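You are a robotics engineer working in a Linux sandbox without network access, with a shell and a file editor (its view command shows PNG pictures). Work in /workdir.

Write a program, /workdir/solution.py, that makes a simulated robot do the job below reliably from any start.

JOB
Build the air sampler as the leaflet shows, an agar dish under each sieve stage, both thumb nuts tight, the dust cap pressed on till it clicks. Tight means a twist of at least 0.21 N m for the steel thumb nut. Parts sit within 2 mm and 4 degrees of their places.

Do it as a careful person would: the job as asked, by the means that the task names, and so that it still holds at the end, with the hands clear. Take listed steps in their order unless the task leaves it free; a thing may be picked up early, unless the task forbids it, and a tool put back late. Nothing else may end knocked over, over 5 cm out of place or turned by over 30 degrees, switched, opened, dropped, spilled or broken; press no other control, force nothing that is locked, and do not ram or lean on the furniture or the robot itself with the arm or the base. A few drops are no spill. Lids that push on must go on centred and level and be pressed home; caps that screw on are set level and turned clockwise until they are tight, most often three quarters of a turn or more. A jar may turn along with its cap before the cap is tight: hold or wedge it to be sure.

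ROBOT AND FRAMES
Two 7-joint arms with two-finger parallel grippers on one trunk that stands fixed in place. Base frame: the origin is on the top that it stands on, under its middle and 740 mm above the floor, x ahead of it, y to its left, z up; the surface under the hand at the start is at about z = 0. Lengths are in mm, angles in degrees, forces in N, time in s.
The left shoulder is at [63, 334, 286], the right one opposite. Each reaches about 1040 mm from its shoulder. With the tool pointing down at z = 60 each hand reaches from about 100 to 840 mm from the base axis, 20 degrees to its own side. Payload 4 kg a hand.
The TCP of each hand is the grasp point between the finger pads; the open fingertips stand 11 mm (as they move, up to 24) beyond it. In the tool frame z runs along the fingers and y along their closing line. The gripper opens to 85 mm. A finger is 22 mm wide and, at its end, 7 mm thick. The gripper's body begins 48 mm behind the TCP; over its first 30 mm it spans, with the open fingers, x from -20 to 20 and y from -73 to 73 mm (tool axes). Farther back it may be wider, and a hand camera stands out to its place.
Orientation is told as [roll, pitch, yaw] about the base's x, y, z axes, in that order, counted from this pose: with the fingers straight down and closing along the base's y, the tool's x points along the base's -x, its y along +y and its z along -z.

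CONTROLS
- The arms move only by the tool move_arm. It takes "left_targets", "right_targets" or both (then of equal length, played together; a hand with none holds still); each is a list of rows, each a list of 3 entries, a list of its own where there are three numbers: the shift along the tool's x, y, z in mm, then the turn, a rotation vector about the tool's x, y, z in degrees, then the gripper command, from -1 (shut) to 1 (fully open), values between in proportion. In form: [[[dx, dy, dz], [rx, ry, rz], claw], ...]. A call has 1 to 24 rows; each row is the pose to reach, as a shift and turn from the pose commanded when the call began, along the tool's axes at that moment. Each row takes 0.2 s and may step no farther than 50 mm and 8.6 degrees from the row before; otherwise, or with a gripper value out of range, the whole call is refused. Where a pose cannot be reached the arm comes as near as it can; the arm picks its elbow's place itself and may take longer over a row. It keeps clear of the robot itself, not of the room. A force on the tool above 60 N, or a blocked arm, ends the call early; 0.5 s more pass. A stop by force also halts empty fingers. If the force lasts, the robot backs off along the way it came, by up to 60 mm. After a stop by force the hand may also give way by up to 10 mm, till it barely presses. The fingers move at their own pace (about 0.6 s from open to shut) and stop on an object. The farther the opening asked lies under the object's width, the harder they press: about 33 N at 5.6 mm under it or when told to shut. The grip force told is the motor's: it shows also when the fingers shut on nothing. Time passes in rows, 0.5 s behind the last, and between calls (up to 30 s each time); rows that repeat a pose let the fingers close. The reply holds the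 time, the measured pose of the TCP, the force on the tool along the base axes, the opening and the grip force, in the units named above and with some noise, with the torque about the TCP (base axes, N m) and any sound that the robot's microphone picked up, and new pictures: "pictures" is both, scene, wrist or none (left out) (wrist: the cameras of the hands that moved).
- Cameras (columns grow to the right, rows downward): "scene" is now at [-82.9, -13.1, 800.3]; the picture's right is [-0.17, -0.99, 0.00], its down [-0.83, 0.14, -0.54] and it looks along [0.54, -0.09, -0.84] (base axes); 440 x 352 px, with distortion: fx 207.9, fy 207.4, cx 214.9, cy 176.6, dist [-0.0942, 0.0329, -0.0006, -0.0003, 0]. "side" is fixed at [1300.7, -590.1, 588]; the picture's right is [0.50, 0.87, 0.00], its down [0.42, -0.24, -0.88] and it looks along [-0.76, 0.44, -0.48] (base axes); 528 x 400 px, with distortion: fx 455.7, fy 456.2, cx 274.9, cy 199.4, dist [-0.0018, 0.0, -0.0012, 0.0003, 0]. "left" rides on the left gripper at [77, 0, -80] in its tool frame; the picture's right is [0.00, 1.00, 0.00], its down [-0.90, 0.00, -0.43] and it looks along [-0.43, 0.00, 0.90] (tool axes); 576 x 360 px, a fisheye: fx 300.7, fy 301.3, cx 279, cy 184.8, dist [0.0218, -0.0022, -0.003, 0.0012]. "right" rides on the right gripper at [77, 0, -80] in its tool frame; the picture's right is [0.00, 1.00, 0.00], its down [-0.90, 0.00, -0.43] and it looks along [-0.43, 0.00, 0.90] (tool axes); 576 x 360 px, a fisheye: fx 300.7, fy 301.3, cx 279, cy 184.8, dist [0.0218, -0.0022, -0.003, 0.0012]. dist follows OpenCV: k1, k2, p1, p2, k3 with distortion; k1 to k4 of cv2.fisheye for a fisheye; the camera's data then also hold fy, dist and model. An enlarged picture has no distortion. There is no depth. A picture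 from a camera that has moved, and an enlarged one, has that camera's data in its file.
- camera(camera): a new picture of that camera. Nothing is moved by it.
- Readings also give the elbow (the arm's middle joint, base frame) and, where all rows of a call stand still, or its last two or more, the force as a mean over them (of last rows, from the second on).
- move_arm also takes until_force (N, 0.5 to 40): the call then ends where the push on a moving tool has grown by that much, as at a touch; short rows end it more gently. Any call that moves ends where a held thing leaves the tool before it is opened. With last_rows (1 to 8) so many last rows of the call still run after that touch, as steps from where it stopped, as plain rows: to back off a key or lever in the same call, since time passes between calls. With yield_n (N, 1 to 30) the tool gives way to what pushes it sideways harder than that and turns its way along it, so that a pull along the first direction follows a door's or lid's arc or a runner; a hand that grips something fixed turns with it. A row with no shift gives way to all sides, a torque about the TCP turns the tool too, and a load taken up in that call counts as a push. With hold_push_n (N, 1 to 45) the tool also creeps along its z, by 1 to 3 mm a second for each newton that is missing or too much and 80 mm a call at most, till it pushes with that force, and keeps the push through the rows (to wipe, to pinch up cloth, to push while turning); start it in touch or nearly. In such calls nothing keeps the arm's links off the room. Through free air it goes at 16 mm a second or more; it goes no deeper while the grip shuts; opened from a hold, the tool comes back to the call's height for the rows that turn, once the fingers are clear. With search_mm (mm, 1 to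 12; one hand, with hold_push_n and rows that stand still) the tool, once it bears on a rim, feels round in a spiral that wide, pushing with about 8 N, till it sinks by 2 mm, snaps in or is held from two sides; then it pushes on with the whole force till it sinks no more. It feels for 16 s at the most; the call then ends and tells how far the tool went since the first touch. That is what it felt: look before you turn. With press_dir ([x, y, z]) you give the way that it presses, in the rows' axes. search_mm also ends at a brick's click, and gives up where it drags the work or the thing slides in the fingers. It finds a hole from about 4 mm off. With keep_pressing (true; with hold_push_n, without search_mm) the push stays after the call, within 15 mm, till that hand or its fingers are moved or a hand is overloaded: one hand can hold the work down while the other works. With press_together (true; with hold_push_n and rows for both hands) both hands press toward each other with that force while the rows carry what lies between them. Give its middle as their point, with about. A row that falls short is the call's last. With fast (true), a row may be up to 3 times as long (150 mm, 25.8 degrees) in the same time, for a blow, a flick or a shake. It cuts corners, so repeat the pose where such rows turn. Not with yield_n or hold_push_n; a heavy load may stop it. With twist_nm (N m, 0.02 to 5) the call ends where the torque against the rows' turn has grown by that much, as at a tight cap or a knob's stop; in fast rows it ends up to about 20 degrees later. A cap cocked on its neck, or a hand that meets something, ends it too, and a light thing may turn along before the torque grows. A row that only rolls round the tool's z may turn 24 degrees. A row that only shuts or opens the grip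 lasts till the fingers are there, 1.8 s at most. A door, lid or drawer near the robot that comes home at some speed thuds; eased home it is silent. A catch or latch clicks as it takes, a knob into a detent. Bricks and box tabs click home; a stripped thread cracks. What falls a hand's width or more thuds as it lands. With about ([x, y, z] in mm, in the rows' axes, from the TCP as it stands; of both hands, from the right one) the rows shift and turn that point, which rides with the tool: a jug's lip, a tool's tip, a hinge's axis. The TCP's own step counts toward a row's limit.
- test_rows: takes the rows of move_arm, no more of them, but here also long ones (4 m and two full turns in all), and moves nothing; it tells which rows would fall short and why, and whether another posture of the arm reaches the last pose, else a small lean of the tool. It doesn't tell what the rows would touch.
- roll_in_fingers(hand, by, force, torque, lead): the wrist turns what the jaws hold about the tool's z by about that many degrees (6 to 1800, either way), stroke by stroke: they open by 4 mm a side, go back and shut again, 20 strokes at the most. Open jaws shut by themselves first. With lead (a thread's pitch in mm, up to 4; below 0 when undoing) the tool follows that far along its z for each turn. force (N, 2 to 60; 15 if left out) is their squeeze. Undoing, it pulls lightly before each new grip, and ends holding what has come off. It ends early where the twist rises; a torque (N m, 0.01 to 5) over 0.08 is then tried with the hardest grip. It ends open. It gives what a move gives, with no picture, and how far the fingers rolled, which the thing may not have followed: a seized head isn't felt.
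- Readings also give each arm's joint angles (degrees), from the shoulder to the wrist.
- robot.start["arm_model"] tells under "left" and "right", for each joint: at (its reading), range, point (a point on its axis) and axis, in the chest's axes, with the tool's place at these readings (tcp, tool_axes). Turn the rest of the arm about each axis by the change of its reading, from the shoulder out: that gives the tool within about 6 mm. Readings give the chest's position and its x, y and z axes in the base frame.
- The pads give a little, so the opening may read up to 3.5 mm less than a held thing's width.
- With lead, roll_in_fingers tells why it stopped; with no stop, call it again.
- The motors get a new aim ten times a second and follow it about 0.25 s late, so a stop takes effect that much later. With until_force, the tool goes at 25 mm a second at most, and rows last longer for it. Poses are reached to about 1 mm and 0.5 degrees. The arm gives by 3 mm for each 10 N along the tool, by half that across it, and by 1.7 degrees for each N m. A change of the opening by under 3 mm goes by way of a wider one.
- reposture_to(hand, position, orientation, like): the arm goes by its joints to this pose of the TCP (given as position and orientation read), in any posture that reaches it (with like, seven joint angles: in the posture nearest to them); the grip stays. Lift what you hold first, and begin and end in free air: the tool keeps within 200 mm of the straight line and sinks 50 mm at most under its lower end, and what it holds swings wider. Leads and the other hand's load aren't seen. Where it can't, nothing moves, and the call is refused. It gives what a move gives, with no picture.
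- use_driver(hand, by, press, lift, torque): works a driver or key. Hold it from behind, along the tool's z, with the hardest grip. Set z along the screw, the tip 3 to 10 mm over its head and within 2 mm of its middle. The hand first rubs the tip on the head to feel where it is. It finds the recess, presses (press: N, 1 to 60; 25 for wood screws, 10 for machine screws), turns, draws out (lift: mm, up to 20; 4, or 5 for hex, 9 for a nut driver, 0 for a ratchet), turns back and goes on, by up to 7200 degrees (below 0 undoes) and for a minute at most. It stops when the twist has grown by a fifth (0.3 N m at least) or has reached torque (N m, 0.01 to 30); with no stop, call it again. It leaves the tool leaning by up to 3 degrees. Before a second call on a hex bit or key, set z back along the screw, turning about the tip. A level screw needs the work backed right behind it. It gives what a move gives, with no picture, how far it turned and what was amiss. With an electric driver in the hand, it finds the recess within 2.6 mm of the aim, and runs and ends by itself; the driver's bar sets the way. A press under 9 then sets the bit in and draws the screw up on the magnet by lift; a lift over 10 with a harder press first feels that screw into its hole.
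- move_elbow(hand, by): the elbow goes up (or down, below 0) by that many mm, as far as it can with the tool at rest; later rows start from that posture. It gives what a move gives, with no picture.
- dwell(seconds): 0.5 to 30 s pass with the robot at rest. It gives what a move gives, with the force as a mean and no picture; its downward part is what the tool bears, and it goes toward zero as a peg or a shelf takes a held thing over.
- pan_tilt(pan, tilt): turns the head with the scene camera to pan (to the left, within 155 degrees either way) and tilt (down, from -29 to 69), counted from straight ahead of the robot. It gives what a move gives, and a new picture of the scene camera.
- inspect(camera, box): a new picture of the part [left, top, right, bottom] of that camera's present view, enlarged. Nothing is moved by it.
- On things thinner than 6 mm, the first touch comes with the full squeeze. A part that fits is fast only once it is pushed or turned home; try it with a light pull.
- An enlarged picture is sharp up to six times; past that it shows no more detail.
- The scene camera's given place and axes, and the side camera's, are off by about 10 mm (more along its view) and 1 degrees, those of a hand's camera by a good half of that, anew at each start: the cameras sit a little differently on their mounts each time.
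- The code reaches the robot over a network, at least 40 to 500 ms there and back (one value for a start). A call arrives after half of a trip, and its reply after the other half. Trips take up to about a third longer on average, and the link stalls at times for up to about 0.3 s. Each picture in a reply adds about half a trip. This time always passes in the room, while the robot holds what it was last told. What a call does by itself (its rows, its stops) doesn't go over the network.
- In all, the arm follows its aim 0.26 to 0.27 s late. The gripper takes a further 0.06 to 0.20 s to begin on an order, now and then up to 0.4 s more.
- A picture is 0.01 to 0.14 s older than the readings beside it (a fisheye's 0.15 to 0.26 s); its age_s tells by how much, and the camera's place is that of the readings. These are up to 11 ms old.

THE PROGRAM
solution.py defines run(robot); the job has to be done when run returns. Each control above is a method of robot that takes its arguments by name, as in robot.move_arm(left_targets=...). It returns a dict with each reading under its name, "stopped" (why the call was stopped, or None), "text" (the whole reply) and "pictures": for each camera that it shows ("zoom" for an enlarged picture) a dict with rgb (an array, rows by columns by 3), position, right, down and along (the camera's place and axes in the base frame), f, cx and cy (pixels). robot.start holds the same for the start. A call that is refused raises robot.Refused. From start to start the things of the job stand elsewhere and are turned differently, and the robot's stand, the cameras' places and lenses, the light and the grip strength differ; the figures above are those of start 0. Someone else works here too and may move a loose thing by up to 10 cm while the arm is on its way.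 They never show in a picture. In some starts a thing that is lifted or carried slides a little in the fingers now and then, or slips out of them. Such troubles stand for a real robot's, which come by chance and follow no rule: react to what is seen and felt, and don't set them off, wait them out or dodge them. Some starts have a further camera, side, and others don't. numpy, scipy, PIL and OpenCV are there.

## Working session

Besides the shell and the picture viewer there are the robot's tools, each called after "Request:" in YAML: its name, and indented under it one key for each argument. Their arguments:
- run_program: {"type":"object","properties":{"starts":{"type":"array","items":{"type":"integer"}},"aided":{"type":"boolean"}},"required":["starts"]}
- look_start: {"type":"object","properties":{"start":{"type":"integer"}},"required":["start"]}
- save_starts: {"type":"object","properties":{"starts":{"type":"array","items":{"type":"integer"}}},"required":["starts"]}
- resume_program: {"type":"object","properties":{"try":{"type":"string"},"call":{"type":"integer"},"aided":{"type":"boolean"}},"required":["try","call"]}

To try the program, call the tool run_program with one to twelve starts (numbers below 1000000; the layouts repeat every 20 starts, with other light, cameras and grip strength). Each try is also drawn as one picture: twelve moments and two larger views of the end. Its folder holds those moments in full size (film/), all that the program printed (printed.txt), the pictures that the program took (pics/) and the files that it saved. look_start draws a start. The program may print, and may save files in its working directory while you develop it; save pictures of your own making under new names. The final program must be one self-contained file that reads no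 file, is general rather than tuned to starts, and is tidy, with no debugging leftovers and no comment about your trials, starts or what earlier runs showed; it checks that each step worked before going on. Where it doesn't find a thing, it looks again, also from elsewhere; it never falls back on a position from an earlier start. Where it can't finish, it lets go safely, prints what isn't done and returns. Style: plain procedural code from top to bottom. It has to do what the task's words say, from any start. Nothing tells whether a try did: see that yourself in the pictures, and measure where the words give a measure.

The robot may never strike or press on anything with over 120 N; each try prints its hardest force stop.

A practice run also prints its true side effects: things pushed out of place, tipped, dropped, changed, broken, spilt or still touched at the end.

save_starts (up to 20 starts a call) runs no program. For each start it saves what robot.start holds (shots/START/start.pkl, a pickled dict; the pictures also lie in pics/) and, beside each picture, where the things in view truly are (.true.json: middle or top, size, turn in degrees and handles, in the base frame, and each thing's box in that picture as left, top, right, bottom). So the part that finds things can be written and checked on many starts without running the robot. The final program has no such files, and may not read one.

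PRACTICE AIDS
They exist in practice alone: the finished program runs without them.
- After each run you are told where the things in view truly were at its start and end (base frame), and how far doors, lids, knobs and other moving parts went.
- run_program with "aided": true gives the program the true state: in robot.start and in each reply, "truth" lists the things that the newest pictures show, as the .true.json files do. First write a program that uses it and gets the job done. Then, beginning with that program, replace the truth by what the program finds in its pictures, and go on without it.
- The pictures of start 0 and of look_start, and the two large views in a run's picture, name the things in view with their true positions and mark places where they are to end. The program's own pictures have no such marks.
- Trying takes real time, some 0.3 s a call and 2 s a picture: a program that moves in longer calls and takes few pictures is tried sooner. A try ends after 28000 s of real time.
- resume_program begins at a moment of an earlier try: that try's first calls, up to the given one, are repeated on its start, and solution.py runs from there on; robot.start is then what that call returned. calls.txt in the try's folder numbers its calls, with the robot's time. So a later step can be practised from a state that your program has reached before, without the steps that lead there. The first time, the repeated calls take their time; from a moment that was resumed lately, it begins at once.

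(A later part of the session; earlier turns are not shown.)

```bash
cd /workdir; cat > solution.py <<'E'
import numpy as np, cv2, os, pickle, sys, time
def run(robot):
    print(os.getcwd(), sys.version, os.listdir('.'))
    print([a for a in dir(robot) if not a.startswith('_')])
    print(robot.start.get('truth'))
    r=robot.inspect(camera='side', box=[250,70,430,235]); print(r['text']); print({k:(v.shape if k=='rgb' else v) for k,v in r['pictures']['zoom'].items()})
    r=robot.inspect(camera='side', box=[280,80,400,170])
    r=robot.inspect(camera='side', box=[260,140,380,230])
    r=robot.inspect(camera='side', box=[200,160,320,280])
    r=robot.inspect(camera='right', box=[260,140,420,330])
    print({k:(v.shape if k=='rgb' else v) for k,v in r['pictures']['zoom'].items()})
    r=robot.inspect(camera='right', box=[250,175,310,235])
    print({k:(v.shape if k=='rgb' else v) for k,v in r['pictures']['zoom'].items()})
    r=robot.inspect(camera='right', box=[0,0,576,360])
    print({k:(v.shape if k=='rgb' else v) for k,v in r['pictures']['zoom'].items()})
    r=robot.inspect(camera='scene', box=[120,120,220,250])
    print({k:(v.shape if k=='rgb' else v) for k,v in r['pictures']['zoom'].items()})
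    print(r.keys())
E
```

```text
(no output)
```

Request:
run_program:
  starts: [0]
  aided: true

```text
start 0: the program ran to its end; ended at 3 s after 8 calls; force stops 0; side effects: none; picture: runs/002_start0/film.png
truly, at the start (base frame, mm): agar dish middle [376.0, -269.0, 7.0], turned 4.0 degrees; blue sieve stage middle [382.0, -169.0, 13.0], turned 137.0 degrees; agar dish middle [818.0, -157.0, 7.0], turned -12.0 degrees; green sieve stage middle [285.0, -156.0, 13.0], turned 27.0 degrees; agar dish middle [704.0, -190.0, 7.0], turned -173.0 degrees; yellow sieve stage middle [236.0, -319.0, 13.0], turned 104.0 degrees; agar dish middle [933.0, -51.0, 7.0], turned -35.0 degrees; orange sieve stage middle [117.0, -169.0, 13.0], turned -142.0 degrees; agar dish middle [728.0, -389.0, 7.0], turned -9.0 degrees; red sieve stage middle [552.0, -79.0, 13.0], turned -76.0 degrees; inlet cone middle [542.0, -282.0, 28.0], turned -34.0 degrees; black yoke middle [811.0, 42.0, 5.0], turned -85.0 degrees; steel thumb nut middle [714.0, -127.0, 8.0], turned -48.0 degrees; steel thumb nut middle [848.0, -316.0, 8.0], turned -48.0 degrees; white dust cap middle [736.0, -277.0, 8.0], turned -37.0 degrees; sampler leaflet middle [405.0, 120.0, 133.0], turned 13.0 degrees
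truly, at the end (base frame, mm): agar dish middle [376.0, -269.0, 7.0], turned 4.0 degrees; blue sieve stage middle [382.0, -169.0, 13.0], turned 137.0 degrees; agar dish middle [818.0, -157.0, 7.0], turned -12.0 degrees; green sieve stage middle [285.0, -156.0, 13.0], turned 27.0 degrees; agar dish middle [704.0, -190.0, 7.0], turned -173.0 degrees; yellow sieve stage middle [236.0, -319.0, 13.0], turned 104.0 degrees; agar dish middle [933.0, -51.0, 7.0], turned -35.0 degrees; orange sieve stage middle [117.0, -169.0, 13.0], turned -142.0 degrees; agar dish middle [728.0, -389.0, 7.0], turned -9.0 degrees; red sieve stage middle [552.0, -79.0, 13.0], turned -76.0 degrees; inlet cone middle [542.0, -282.0, 28.0], turned -34.0 degrees; black yoke middle [811.0, 42.0, 5.0], turned -85.0 degrees; steel thumb nut middle [714.0, -127.0, 8.0], turned -48.0 degrees; steel thumb nut middle [848.0, -316.0, 8.0], turned -48.0 degrees; white dust cap middle [736.0, -277.0, 8.0], turned -37.0 degrees; sampler leaflet middle [405.0, 120.0, 133.0], turned 13.0 degrees
'size': [35.0, 35.0, 13.0], 'yaw': -9.0, 'tilt': 0, 'foot_top_z': [0.0, 13.0]}, {'name': 'red sieve stage', 'centre': [552.0, -79.0, 13.0], 'size': [54.0, 54.0, 26.0], 'yaw': -76.0, 'tilt': 0, 'foot_top_z': [0.0, 26.0]}, {'name': 'inlet cone', 'centre': [542.0, -282.0, 28.0], 'size': [54.0, 54.0, 56.0], 'yaw': -34.0, 'tilt': 0, 'foot_top_z': [0.0, 56.0]}, {'name': 'black yoke', 'centre': [811.0, 42.0, 5.0], 'size': [164.0, 34.0, 10.0], 'yaw': -85.0, 'tilt': 0, 'foot_top_z': [0.0, 10.0]}, {'name': 'steel thumb nut', 'centre': [714.0, -127.0, 8.0], 'size': [28.0, 28.0, 15.0], 'yaw': -48.0, 'tilt': 0, 'foot_top_z': [0.0, 15.0]}, {'name': 'steel thumb nut', 'centre': [848.0, -316.0, 8.0], 'size': [28.0, 28.0, 15.0], 'yaw':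 -48.0, 'tilt': 0, 'foot_top_z': [0.0, 15.0]}, {'name': 'white dust cap', 'centre': [736.0, -277.0, 8.0], 'size': [24.0, 23.0, 16.0], 'yaw': -37.0, 'tilt': 0, 'foot_top_z': [0.0, 16.0]}, {'name': 'sampler leaflet', 'centre': [405.0, 120.0, 133.0], 'size': [420.0, 193.0, 265.0], 'yaw': 13.0, 'tilt': 0, 'foot_top_z': [0.0, 265.0]}]
2.42 times; it has an f, cx and cy of its own
{'position': array([1300.7, -590.1,  588. ]), 'right': array([0.5014, 0.8652, 0.    ]), 'down': array([ 0.4177, -0.242 , -0.8758]), 'along': array([-0.7577,  0.4391, -0.4827]), 'f': 1104.1, 'cx': 106.1, 'cy': 312.7, 'age_s': 0.122, 'rgb': (399, 528, 3)}
{'position': array([ 294.6, -272.2,  464.3]), 'right': array([0.0022, 1.    , 0.002 ]), 'down': array([ 0.9025, -0.0029,  0.4305]), 'along': array([ 4.305e-01,  8.000e-04, -9.025e-01]), 'f': 795.4, 'cx': 97.0, 'cy': 127.7, 'age_s': 0.176, 'rgb': (576, 576, 3)}
{'position': array([ 294.6, -272.2,  464.3]), 'right': array([0.0022, 1.    , 0.002 ]), 'down': array([ 0.9025, -0.0029,  0.4305]), 'along': array([ 4.305e-01,  8.000e-04, -9.025e-01]), 'f': 2148.7, 'cx': 280.1, 'cy': 141.9, 'age_s': 0.176, 'rgb': (576, 576, 3)}
{'position': array([ 294.6, -272.2,  464.3]), 'right': array([0.0022, 1.    , 0.002 ]), 'down': array([ 0.9025, -0.0029,  0.4305]), 'along': array([ 4.305e-01,  8.000e-04, -9.025e-01]), 'f': 134.3, 'cx': 287.8, 'cy': 287.8, 'age_s': 0.197, 'rgb': (576, 576, 3)}
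{'position': array([-82.9, -13.1, 800.3]), 'right': array([-0.1682, -0.9857,  0.    ]), 'down': array([-0.8269,  0.1411, -0.5443]), 'along': array([ 0.5366, -0.0916, -0.8389]), 'f': 544.3, 'cx': 341.0, 'cy': 152.1, 'age_s': 0.029, 'rgb': (351, 440, 3)}
dict_keys(['stopped', 'text', '2.62 times; it has an f, cx and cy of its own', 'truth', 'pictures'])
```

```bash
cd /workdir; ls -R runs | head -60; cat runs/002_start0/calls.txt; head -c 600 runs/002_start0/printed.txt
```

```text
runs:
002_start0

runs/002_start0:
calls.txt
film
film.png
pics
printed.txt
solution.py

runs/002_start0/film:
00_0s.png
01_0s.png
02_0s.png
03_0s.png
04_0s.png
05_0s.png
06_3s.png
07_3s.png
08_3s.png
09_3s.png
10_3s.png
11_3s.png

runs/002_start0/pics:
000_left.json
000_left.png
000_right.json
000_right.png
000_scene.json
000_scene.png
000_side.json
000_side.png
001_zoom.json
001_zoom.png
002_zoom.json
002_zoom.png
003_zoom.json
003_zoom.png
004_zoom.json
004_zoom.png
005_zoom.json
005_zoom.png
006_zoom.json
006_zoom.png
007_zoom.json
007_zoom.png
008_zoom.json
008_zoom.png
1 0.2 s inspect
2 0.5 s inspect
3 0.8 s inspect
4 1.1 s inspect
5 1.5 s inspect
6 1.8 s inspect
7 2.1 s inspect
8 2.4 s inspect
/workdir/runs/002_start0 3.13.15 (main, Aug  5 2026, 12:25:43) [GCC 15.3.0] ['.link', 'solution.py', 'printed.txt', 'pics']
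['Refused', 'start']
[{'name': 'agar dish', 'centre': [376.0, -269.0, 7.0], 'size': [35.0, 35.0, 13.0], 'yaw': 4.0, 'tilt': 0, 'foot_top_z': [0.0, 13.0]}, {'name': 'blue sieve stage', 'centre': [382.0, -169.0, 13.0], 'size': [54.0, 54.0, 26.0], 'yaw': 137.0, 'tilt': 0, 'foot_top_z': [0.0, 26.0]}, {'name': 'agar dish', 'centre': [818.0, -157.0, 7.0], 'size': [35.0, 35.0, 13.0], 'yaw': -12.0, 'tilt': 0, 'foot_top_z': [0.0, 13.0]}, {'name': 'green sieve stage', 'centre': [28
```

```bash
cd /workdir; cat > dev/mm.py <<'E'
import sys,cv2,numpy as np,os
# usage: mm.py out cols cellw files...
out,cols,cw=sys.argv[1],int(sys.argv[2]),int(sys.argv[3]); fs=sys.argv[4:]
ims=[]
for f in fs:
    im=cv2.imread(f); im=cv2.resize(im,(cw,int(cw*im.shape[0]/im.shape[1])),interpolation=cv2.INTER_CUBIC if cw>im.shape[1] else cv2.INTER_AREA)
    cv2.putText(im,os.path.basename(f)[:-4],(3,14),0,0.45,(0,0,255),1); ims.append(im)
rows=[ims[i:i+cols] for i in range(0,len(ims),cols)]
H=[max(i.shape[0] for i in r) for r in rows]
M=np.zeros((sum(H),cw*cols,3),np.uint8); y=0
for r,h in zip(rows,H):
    for k,im in enumerate(r): M[y:y+im.shape[0],k*cw:(k+1)*cw]=im
    y+=h
cv2.imwrite(out,M)
E
python3 dev/mm.py dev/a.png 2 700 runs/002_start0/pics/00[1-6]_zoom.png
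```

```text
(no output)
```

View /workdir/dev/a.png

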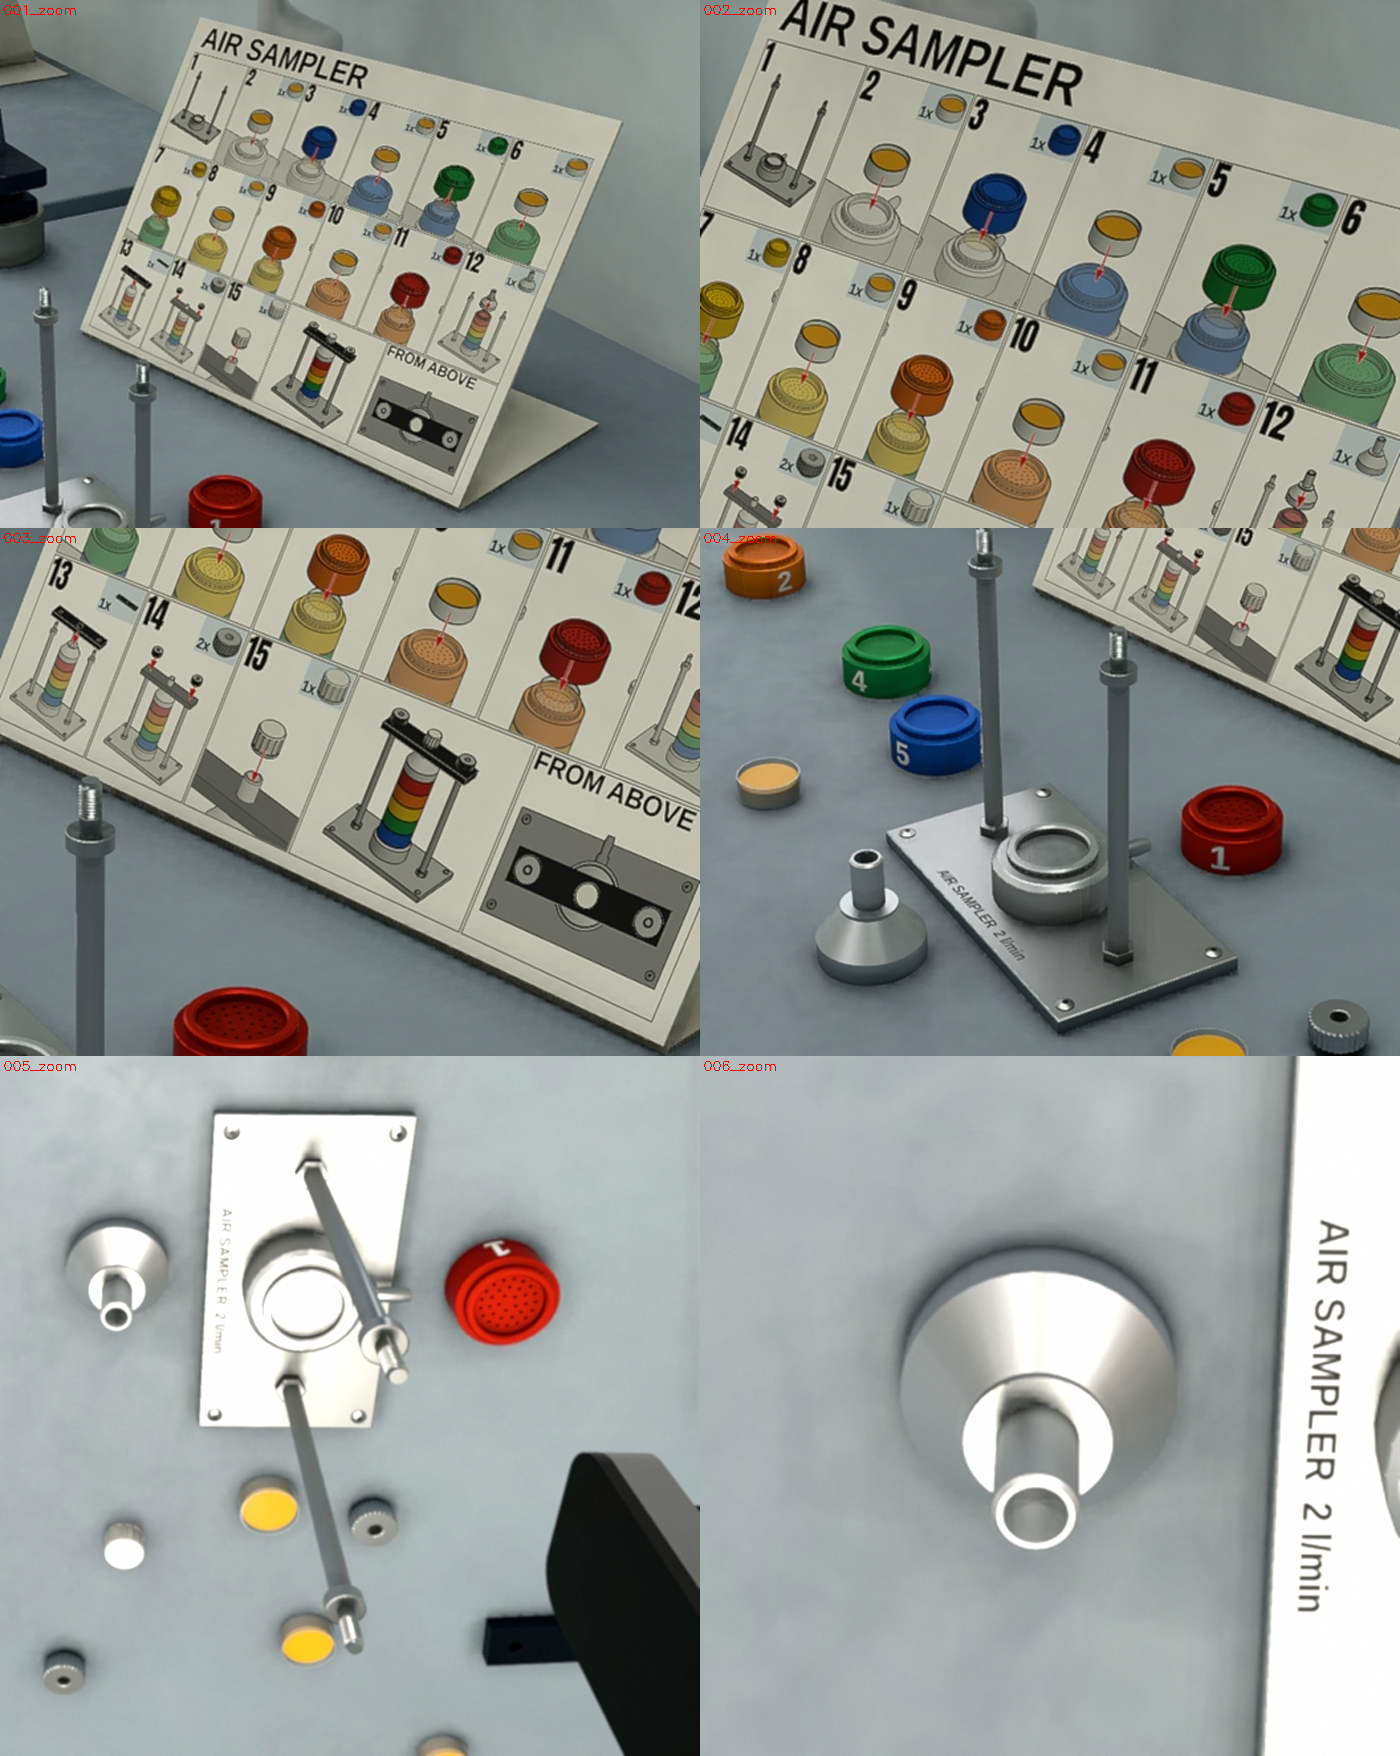

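```bash
cd /workdir; cat > dev/xlib.py <<'E'
import numpy as np, cv2, pickle, time
from scipy.spatial.transform import Rotation as Rot
R0=np.diag([-1.,1,-1])
S={}
def rv(v): return Rot.from_rotvec(v,degrees=True).as_matrix()
def tov(R): return Rot.from_matrix(R).as_rotvec(degrees=True)
def rpy(o): return Rot.from_euler('xyz',o,degrees=True).as_matrix()@R0
def torpy(R): return Rot.from_matrix(R@R0.T).as_euler('xyz',degrees=True)
def begin(robot):
    S['robot']=robot; S['r']=dict(robot.start); S['claw']={'left':1.,'right':1.}; S['log']=[]
def note(r):
    S['r'].update({k:v for k,v in r.items()}); return r
def pose(h): return np.array(S['r'][h+'_position']), rpy(S['r'][h+'_orientation'])
def Rtool(camdir,tilt=0):
    "camera towards camdir (deg), tool leaning so that its tip points to camdir by tilt"
    return rv([0,0,camdir-180])@rv([0,tilt,0])@R0
def move(h,p,R=None,claw=None,step=45,astep=8,turn=None,**kw):
    if claw is not None: S['claw'][h]=claw
    p0,Ra=pose(h)
    if R is None: R=Ra
    d=Ra.T@(np.array(p,float)-p0); w=tov(Ra.T@R)
    n=int(max(1,np.ceil(np.linalg.norm(d)/step),np.ceil(np.linalg.norm(w)/astep)))
    rows=[[list(d*k/n),list(w*k/n),S['claw'][h]] for k in range(1,min(n,24)+1)]
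    r=note(S['robot'].move_arm(**{h+'_targets':rows},**kw))
    if n>24 and not r['stopped']: return move(h,p,R,claw,step,astep,**kw)
    if r['stopped']: print('STOP',r['stopped'])
    return r
def show(h,tag=''):
    r=S['r']; print(tag,h,r['time_s'],r[h+'_position'],r[h+'_orientation'],'F',r[h+'_contact_force'],'T',r[h+'_torque'],'w',r[h+'_gripper_width'],r[h+'_gripper_force'],'q',r[h+'_joint angles'])
def campose(h):
    p,R=pose(h)
    a=np.array([-.43,0,.903]); a/=np.linalg.norm(a); rt=np.array([0,1.,0]); dn=np.cross(a,rt)
    return p+R@np.array([77,0,-80.]), R@np.array([rt,dn,a]).T
def fish(h,P):
    c,Rc=campose(h); k=S['robot'].start['pictures'][h] if h in S['robot'].start['pictures'] else dict(f=300.7,fy=301.3,cx=279,cy=185,dist=[0.02,0,0,0])
    v=(np.atleast_2d(P)-c)@Rc; r=np.hypot(v[:,0],v[:,1])+1e-9; th=np.arctan2(r,v[:,2]); d=k['dist']
    td=th*(1+d[0]*th**2+d[1]*th**4+d[2]*th**6+d[3]*th**8)
    return np.stack([k['cx']+k['f']*td*v[:,0]/r,k['cy']+k['fy']*td*v[:,1]/r],1)
def zoom(h,P,rad,tag=''):
    u=fish(h,P)[0]; c,_=campose(h); s=300*rad/np.linalg.norm(np.array(P)-c)
    box=[int(max(0,u[0]-s)),int(max(0,u[1]-s)),int(min(576,u[0]+s)),int(min(360,u[1]+s))]
    r=S['robot'].inspect(camera=h,box=box); z=r['pictures']['zoom']
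    S['log'].append(dict(tag=tag,pic=z,hand=h,pose=pose(h),r={k:v for k,v in S['r'].items() if k!='pictures'},P=P,box=box)); return z
def snap(h,tag=''):
    r=S['robot'].camera(camera=h); z=r['pictures'][h]
    S['log'].append(dict(tag=tag,pic=z,hand=h,pose=pose(h) if h in('left','right') else None,r={k:v for k,v in S['r'].items() if k!='pictures'})); return z
def save(): pickle.dump(S['log'],open('log.pkl','wb'))
E
cat > solution.py <<'E'
import sys; sys.path.insert(0,'/workdir/dev')
from xlib import *
def run(robot):
    begin(robot); h='right'
    t=time.time()
    show(h)
    move(h,[420,-300,380],Rtool(-90)); show(h)
    B=np.array([540,-180,25.])
    for cd in (-120,-60,0,60,120):
        c=np.array([np.cos(np.radians(cd)),np.sin(np.radians(cd)),0])
        move(h,B+[0,0,240]+c*10,Rtool(cd)); show(h,cd)
        robot.dwell(seconds=0.5)
        snap(h,f'full{cd}')
        zoom(h,B,45,f'ring{cd}')
        zoom(h,B+[0,0,20],130,f'base{cd}')
        zoom(h,[382,-169,20],45,f'blue{cd}') if abs(cd)<100 else None
        print(time.time()-t)
        r=robot.inspect(camera='side',box=[150,0,400,280]); S['log'].append(dict(tag='side',pic=r['pictures']['zoom'],pose=pose(h)))
    save()
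E
```

```text
(no output)
```

Request:
run_program:
  starts: [0]

```text
start 0: the program ran to its end; ended at 25 s after 34 calls; force stops 0; side effects: none; picture: runs/003_start0/film.png
truly, at the start (base frame, mm): agar dish middle [376.0, -269.0, 7.0], turned 4.0 degrees; blue sieve stage middle [382.0, -169.0, 13.0], turned 137.0 degrees; agar dish middle [818.0, -157.0, 7.0], turned -12.0 degrees; green sieve stage middle [285.0, -156.0, 13.0], turned 27.0 degrees; agar dish middle [704.0, -190.0, 7.0], turned -173.0 degrees; yellow sieve stage middle [236.0, -319.0, 13.0], turned 104.0 degrees; agar dish middle [933.0, -51.0, 7.0], turned -35.0 degrees; orange sieve stage middle [117.0, -169.0, 13.0], turned -142.0 degrees; agar dish middle [728.0, -389.0, 7.0], turned -9.0 degrees; red sieve stage middle [552.0, -79.0, 13.0], turned -76.0 degrees; inlet cone middle [542.0, -282.0, 28.0], turned -34.0 degrees; black yoke middle [811.0, 42.0, 5.0], turned -85.0 degrees; steel thumb nut middle [714.0, -127.0, 8.0], turned -48.0 degrees; steel thumb nut middle [848.0, -316.0, 8.0], turned -48.0 degrees; white dust cap middle [736.0, -277.0, 8.0], turned -37.0 degrees; sampler leaflet middle [405.0, 120.0, 133.0], turned 13.0 degrees
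truly, at the end (base frame, mm): agar dish middle [376.0, -269.0, 7.0], turned 4.0 degrees; blue sieve stage middle [382.0, -169.0, 13.0], turned 137.0 degrees; agar dish middle [818.0, -157.0, 7.0], turned -12.0 degrees; green sieve stage middle [285.0, -156.0, 13.0], turned 27.0 degrees; agar dish middle [704.0, -190.0, 7.0], turned -173.0 degrees; yellow sieve stage middle [236.0, -319.0, 13.0], turned 104.0 degrees; agar dish middle [933.0, -51.0, 7.0], turned -35.0 degrees; orange sieve stage middle [117.0, -169.0, 13.0], turned -142.0 degrees; agar dish middle [728.0, -389.0, 7.0], turned -9.0 degrees; red sieve stage middle [552.0, -79.0, 13.0], turned -76.0 degrees; inlet cone middle [542.0, -282.0, 28.0], turned -34.0 degrees; black yoke middle [811.0, 42.0, 5.0], turned -85.0 degrees; steel thumb nut middle [714.0, -127.0, 8.0], turned -48.0 degrees; steel thumb nut middle [848.0, -316.0, 8.0], turned -48.0 degrees; white dust cap middle [736.0, -277.0, 8.0], turned -37.0 degrees; sampler leaflet middle [405.0, 120.0, 133.0], turned 13.0 degrees
 right 0.0 [371.4, -271.8, 384.6] [0.0, 0.0, -0.1] F [-0.3, -0.4, 0.3] T [0.01, 0.03, 0.02] w 85.4 0.1 q [115.1, -26.1, 72.2, 93.5, 24.9, 94.6, 137.3]
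 right 2.5 [406.0, -290.3, 380.5] [-0.3, -0.1, 64.8] F [0.2, 0.1, -0.2] T [0.0, 0.02, 0.02] w 85.4 0.1 q [137.4, -53.6, 55.1, 89.6, 48.5, 117.5, 175.3]
-120 right 4.4 [535.2, -187.8, 264.6] [0.1, -0.1, 59.9] F [0.7, 0.4, -1.1] T [-0.03, -0.01, 0.04] w 85.4 0.1 q [157.9, -63.5, 76.4, 80.0, 65.1, 106.4, 175.1]
12.417407512664795
-60 right 8.1 [533.7, -187.7, 264.0] [0.0, 0.0, 65.1] F [-0.4, -0.7, 0.5] T [-0.02, 0.01, 0.0] w 85.4 0.1 q [161.5, -71.7, 64.2, 80.2, 74.4, 117.4, 175.4]
25.184069871902466
0 right 11.8 [533.0, -187.4, 264.6] [0.0, 0.0, 65.1] F [-0.1, 0.2, -0.8] T [0.04, 0.01, 0.0] w 85.4 0.1 q [161.5, -71.6, 64.2, 80.3, 74.3, 117.4, 175.3]
36.786561012268066
60 right 15.6 [532.3, -187.0, 263.8] [0.1, -0.5, 65.6] F [-0.2, 1.0, 0.5] T [-0.01, 0.0, -0.02] w 85.4 0.0 q [161.2, -71.9, 63.9, 80.7, 74.2, 117.1, 175.5]
48.81180548667908
120 right 22.3 [535.7, -171.2, 265.8] [0.0, -0.4, -60.0] F [0.0, 0.4, 0.7] T [-0.01, 0.03, -0.03] w 85.4 0.1 q [159.2, -49.8, 97.7, 78.7, 49.6, 91.7, 64.4]
61.345038414001465
```

```bash
cd /workdir; ls runs/003_start0/pics | grep png | tr '\n' ' '; cd runs/003_start0/pics; python3 ../../../dev/mm.py ../../../dev/a.png 3 560 001_*.png 002_zoom.png 003_zoom.png 004_zoom.png 020_*.png 021_zoom.png 022_zoom.png 023_zoom.png 019_zoom.png
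```

```text
000_left.png 000_right.png 000_scene.png 000_side.png 005_right.png 006_zoom.png 007_zoom.png 008_zoom.png 011_right.png 012_zoom.png 013_zoom.png 014_zoom.png 015_zoom.png 019_right.png 020_zoom.png 021_zoom.png 022_zoom.png 023_zoom.png 027_right.png 028_zoom.png 029_zoom.png 030_zoom.png 031_zoom.png 035_right.png 036_zoom.png 037_zoom.png 038_zoom.png [ WARN:0@0.017] global loadsave.cpp:275 findDecoder imread_('001_*.png'): can't open/read file: check file path/integrity
Traceback (most recent call last):
  File "/workdir/runs/003_start0/pics/../../../dev/mm.py", line 6, in <module>
    im=cv2.imread(f); im=cv2.resize(im,(cw,int(cw*im.shape[0]/im.shape[1])),interpolation=cv2.INTER_CUBIC if cw>im.shape[1] else cv2.INTER_AREA)
                                                  ^^^^^^^^
AttributeError: 'NoneType' object has no attribute 'shape'
```

View /workdir/dev/a.png

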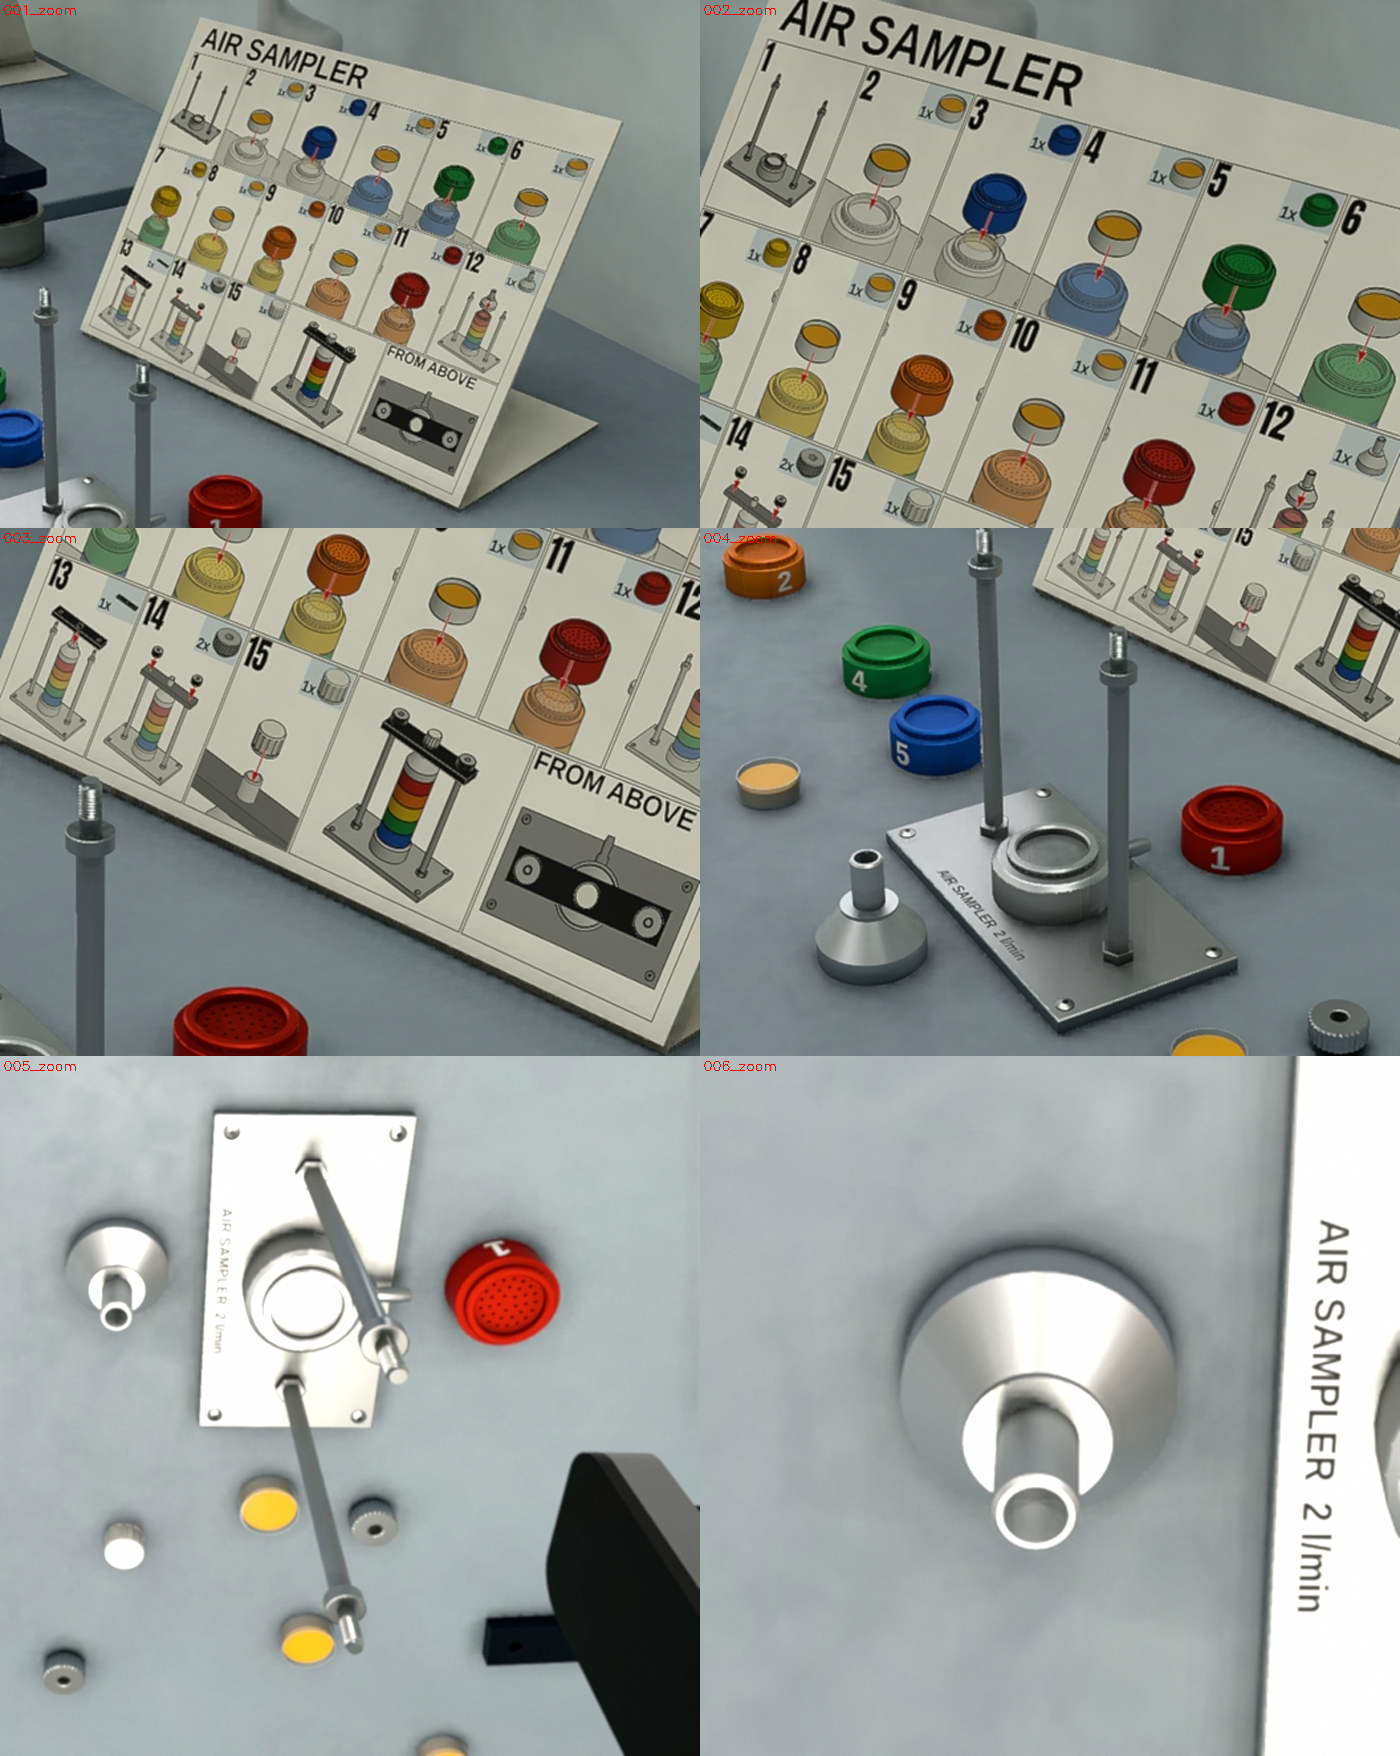

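```bash
cd /workdir/runs/003_start0/pics; python3 ../../../dev/mm.py ../../../dev/a.png 3 500 005_right.png 006_zoom.png 008_zoom.png 036_zoom.png 014_zoom.png 038_zoom.png
```

```text
(no output)
```

View /workdir/dev/a.png

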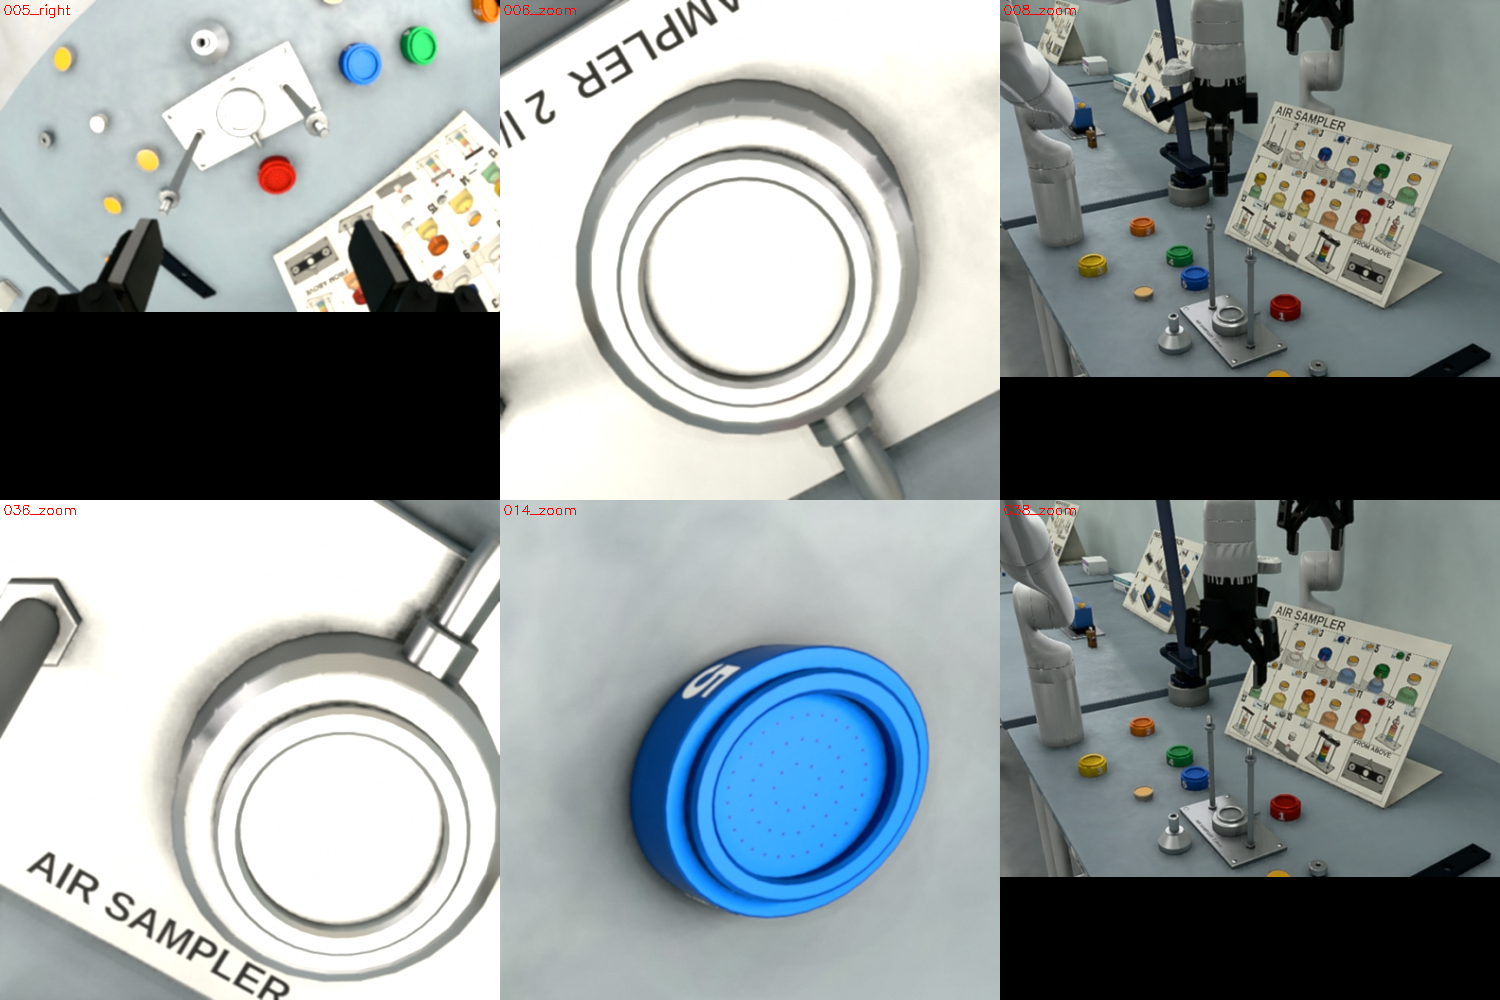

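```bash
cd /workdir; cat >> dev/xlib.py <<'E'
def cur_dir(h):
    R=pose(h)[1]; y=R[:,1]; return np.degrees(np.arctan2(y[1],y[0]))+90
def go(h,p,cd,tilt=0,**kw):
    "move with the camera direction running through values within +-170 of the x axis"
    c0=S.get('cd'+h,180 if h=='right' else -180)
    p0,Ra=pose(h); t0=S.get('t'+h,0)
    n=int(max(1,np.ceil(abs(cd-c0)/120)))
    for k in range(1,n+1):
        r=move(h,p0+(np.array(p)-p0)*k/n,Rtool(c0+(cd-c0)*k/n,t0+(tilt-t0)*k/n),**kw)
    S['cd'+h]=cd; S['t'+h]=tilt
    return r
def view(h,P,dist,cd,tilt,off=0):
    "put the camera so that P is on its optical axis at dist"
    R=Rtool(cd,tilt); a=R@rv([0,-off,0])@np.array([-.43,0,.903])
    return go(h,np.array(P)-a*dist-R@np.array([77,0,-80.]),cd,tilt)
E
cat > solution.py <<'E'
import sys; sys.path.insert(0,'/workdir/dev')
from xlib import *
def side(tag,P,rad):
    k=S['robot'].start['pictures']['side']; v=np.array(P)-k['position']; z=v@k['along']
    u=k['cx']+k['f']*(v@k['right'])/z; w=k['cy']+k['f']*(v@k['down'])/z; s=k['f']*rad/z
    r=S['robot'].inspect(camera='side',box=[int(max(0,u-s)),int(max(0,w-s)),int(u+s),int(w+s)]); S['log'].append(dict(tag=tag,pic=r['pictures']['zoom'],pose=pose('right'),w=S['r']['right_gripper_width']))
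def run(robot):
    begin(robot); h='right'
    go(h,[500,-330,380],0); show(h)
    P=np.array([620,-420,230.])
    az=np.degrees(np.arctan2(-590+420,1300-620))
    for cd,claw in ((az,1),(az+90,1),(az-90,1),(az,0.3),(az,-0.15),(az,-0.4),(az,-1)):
        go(h,P,cd,0,claw=claw); robot.dwell(seconds=1); note(robot.dwell(seconds=0.5)); show(h,cd)
        side(f'grip{cd:.0f}_{claw}',P+[0,0,90],130)
        if cd==az: side(f'tips{claw}',P+[0,0,10],65); snap(h,f'fingers{claw}')
    go(h,[600,-300,330],0,claw=1)
    B=np.array([540,-180,25.])
    for cd,tilt,d in ((0,0,360),(90,0,360),(-90,0,360),(-150,0,360),(-90,25,360),(90,25,360),(90,70,330),(45,25,380),(135,-15,400)):
        view(h,B,d,cd,tilt); show(h,cd)
        zoom(h,B,45,f'ring{cd}_{tilt}')
        zoom(h,B+[0,0,60],150,f'base{cd}_{tilt}')
        zoom(h,[552,-79,20],45,f'red{cd}_{tilt}')
        zoom(h,[542,-282,28],45,f'cone{cd}_{tilt}')
        if tilt==70: go(h,pose(h)[0]+[0,0,250],90,25)
    go(h,[600,-300,330],0,claw=1)
    for name,P,rad in (('dish',[728,-389,7],30),('cap',[736,-277,8],25),('nut',[848,-316,8],25),('yoke',[811,42,5],100)):
        for cd,tilt,d in ((0,25,260),(0,65,260),(20,45,260)):
            if name=='yoke': d=360; cd+=20
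            if name=='yoke' and tilt==65: continue
            view(h,P,d,cd,tilt) if tilt<50 else view(h,np.array(P)+[0,0,0],d,cd+60,tilt)
            show(h,name)
            zoom(h,P,rad,f'{name}{cd}_{tilt}')
            go(h,pose(h)[0]*[1,1,0]+[0,0,280],S['cdright'],S['tright'])
    save()
E
```

```text
(no output)
```

Request:
run_program:
  starts: [0]
  aided: true

```text
start 0: the program ran to its end; ended at 155 s after 125 calls; force stops 0; side effects: none; picture: runs/004_start0/film.png
truly, at the start (base frame, mm): agar dish middle [376.0, -269.0, 7.0], turned 4.0 degrees; blue sieve stage middle [382.0, -169.0, 13.0], turned 137.0 degrees; agar dish middle [818.0, -157.0, 7.0], turned -12.0 degrees; green sieve stage middle [285.0, -156.0, 13.0], turned 27.0 degrees; agar dish middle [704.0, -190.0, 7.0], turned -173.0 degrees; yellow sieve stage middle [236.0, -319.0, 13.0], turned 104.0 degrees; agar dish middle [933.0, -51.0, 7.0], turned -35.0 degrees; orange sieve stage middle [117.0, -169.0, 13.0], turned -142.0 degrees; agar dish middle [728.0, -389.0, 7.0], turned -9.0 degrees; red sieve stage middle [552.0, -79.0, 13.0], turned -76.0 degrees; inlet cone middle [542.0, -282.0, 28.0], turned -34.0 degrees; black yoke middle [811.0, 42.0, 5.0], turned -85.0 degrees; steel thumb nut middle [714.0, -127.0, 8.0], turned -48.0 degrees; steel thumb nut middle [848.0, -316.0, 8.0], turned -48.0 degrees; white dust cap middle [736.0, -277.0, 8.0], turned -37.0 degrees; sampler leaflet middle [405.0, 120.0, 133.0], turned 13.0 degrees
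truly, at the end (base frame, mm): agar dish middle [376.0, -269.0, 7.0], turned 4.0 degrees; blue sieve stage middle [382.0, -169.0, 13.0], turned 137.0 degrees; agar dish middle [818.0, -157.0, 7.0], turned -12.0 degrees; green sieve stage middle [285.0, -156.0, 13.0], turned 27.0 degrees; agar dish middle [704.0, -190.0, 7.0], turned -173.0 degrees; yellow sieve stage middle [236.0, -319.0, 13.0], turned 104.0 degrees; agar dish middle [933.0, -51.0, 7.0], turned -35.0 degrees; orange sieve stage middle [117.0, -169.0, 13.0], turned -142.0 degrees; agar dish middle [728.0, -389.0, 7.0], turned -9.0 degrees; red sieve stage middle [552.0, -79.0, 13.0], turned -76.0 degrees; inlet cone middle [542.0, -282.0, 28.0], turned -34.0 degrees; black yoke middle [811.0, 42.0, 5.0], turned -85.0 degrees; steel thumb nut middle [714.0, -127.0, 8.0], turned -48.0 degrees; steel thumb nut middle [848.0, -316.0, 8.0], turned -48.0 degrees; white dust cap middle [736.0, -277.0, 8.0], turned -37.0 degrees; sampler leaflet middle [405.0, 120.0, 133.0], turned 13.0 degrees
, 75.8] F [-0.1, -0.3, 0.2] T [0.03, 0.01, -0.05] w 85.0 0.2 q [175.3, -58.0, 92.4, 68.9, 65.4, 117.5, -167.8]
90 right 82.2 [540.0, -212.7, 280.8] [0.0, 25.0, -90.3] F [-0.3, -0.1, -0.6] T [0.0, 0.0, -0.05] w 85.0 0.0 q [143.6, -75.9, 59.2, 84.9, 62.9, 99.7, 28.7]
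90 right 85.7 [537.8, -364.0, 161.7] [-0.5, 70.0, -90.5] F [0.8, -0.9, -0.6] T [-0.01, 0.03, 0.03] w 85.0 0.0 q [119.4, -113.2, 55.1, 78.5, 52.2, 96.3, 64.5]
45 right 91.7 [514.5, -201.4, 303.6] [0.2, 25.1, -134.8] F [0.7, 0.3, -0.6] T [0.02, -0.04, 0.0] w 85.0 0.1 q [126.1, -39.7, 83.1, 103.6, 42.3, 59.0, -5.8]
135 right 97.0 [432.7, -73.7, 273.1] [2.2, -12.5, -51.9] F [0.3, 0.3, 0.2] T [-0.01, -0.01, 0.03] w 85.0 0.1 q [175.5, -45.7, 92.6, 91.0, 55.9, 95.0, 44.1]
dish right 105.2 [691.9, -386.8, 165.3] [0.1, 24.6, -179.8] F [-0.6, 0.3, 0.0] T [-0.02, 0.02, 0.02] w 85.0 0.0 q [140.0, -47.8, 123.8, 90.0, 57.6, 44.3, -34.4]
dish right 111.1 [664.8, -498.2, 101.9] [0.1, 64.7, -120.2] F [0.6, 0.4, -0.7] T [-0.02, -0.01, 0.0] w 85.0 0.1 q [110.8, -104.5, 75.1, 67.1, 49.4, 71.2, 71.7]
dish right 116.8 [645.7, -420.3, 139.4] [-0.3, 45.1, -160.1] F [0.1, 0.4, -0.2] T [-0.02, 0.0, -0.02] w 85.0 0.1 q [121.8, -46.4, 132.0, 113.1, 58.3, -0.9, -8.1]
cap right 121.3 [699.9, -277.6, 164.6] [0.2, 24.9, -179.9] F [0.9, -0.3, 0.2] T [-0.02, -0.01, 0.02] w 85.0 0.2 q [158.1, -43.7, 136.0, 88.5, 52.2, 41.3, -42.4]
cap right 127.2 [675.8, -387.5, 107.6] [0.6, 65.2, -119.6] F [-0.2, -0.2, 0.0] T [0.0, -0.02, 0.0] w 85.0 0.1 q [113.1, -103.0, 82.0, 82.7, 50.7, 54.1, 61.6]
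cap right 133.1 [655.7, -303.3, 139.9] [-0.1, 45.0, -159.9] F [-0.2, 0.4, 0.3] T [-0.01, 0.0, -0.01] w 85.0 0.0 q [152.4, -36.8, 156.1, 116.6, 41.9, -13.3, -11.0]
nut right 136.7 [819.1, -315.0, 165.0] [-0.2, 25.0, -179.8] F [0.4, 0.9, 0.8] T [-0.02, 0.01, 0.01] w 85.0 0.0 q [162.6, -57.2, 137.8, 58.0, 45.0, 52.6, -22.5]
nut right 141.1 [785.6, -425.3, 102.5] [0.1, 65.4, -119.6] F [0.5, 0.0, -0.6] T [-0.07, 0.02, 0.04] w 85.0 0.2 q [130.1, -101.5, 74.5, 46.9, 46.8, 69.2, 76.3]
nut right 145.4 [770.6, -348.9, 138.9] [0.1, 45.2, -159.8] F [0.3, -0.4, -0.7] T [0.01, -0.01, 0.02] w 85.0 0.2 q [142.3, -52.4, 137.5, 92.8, 48.4, 7.0, -6.3]
yoke right 150.2 [778.3, -57.5, 263.1] [0.1, 30.0, -160.1] F [0.3, -0.2, -0.5] T [0.01, -0.03, 0.0] w 85.0 0.0 q [175.2, -65.9, 93.1, 54.2, 84.0, 75.6, -31.5]
yoke right 153.2 [718.7, -34.5, 233.2] [-0.4, 45.0, -140.3] F [-0.1, 0.0, 0.7] T [-0.03, -0.02, -0.02] w 85.0 0.0 q [158.3, -70.3, 88.3, 87.8, 93.8, 53.0, -34.5]
```

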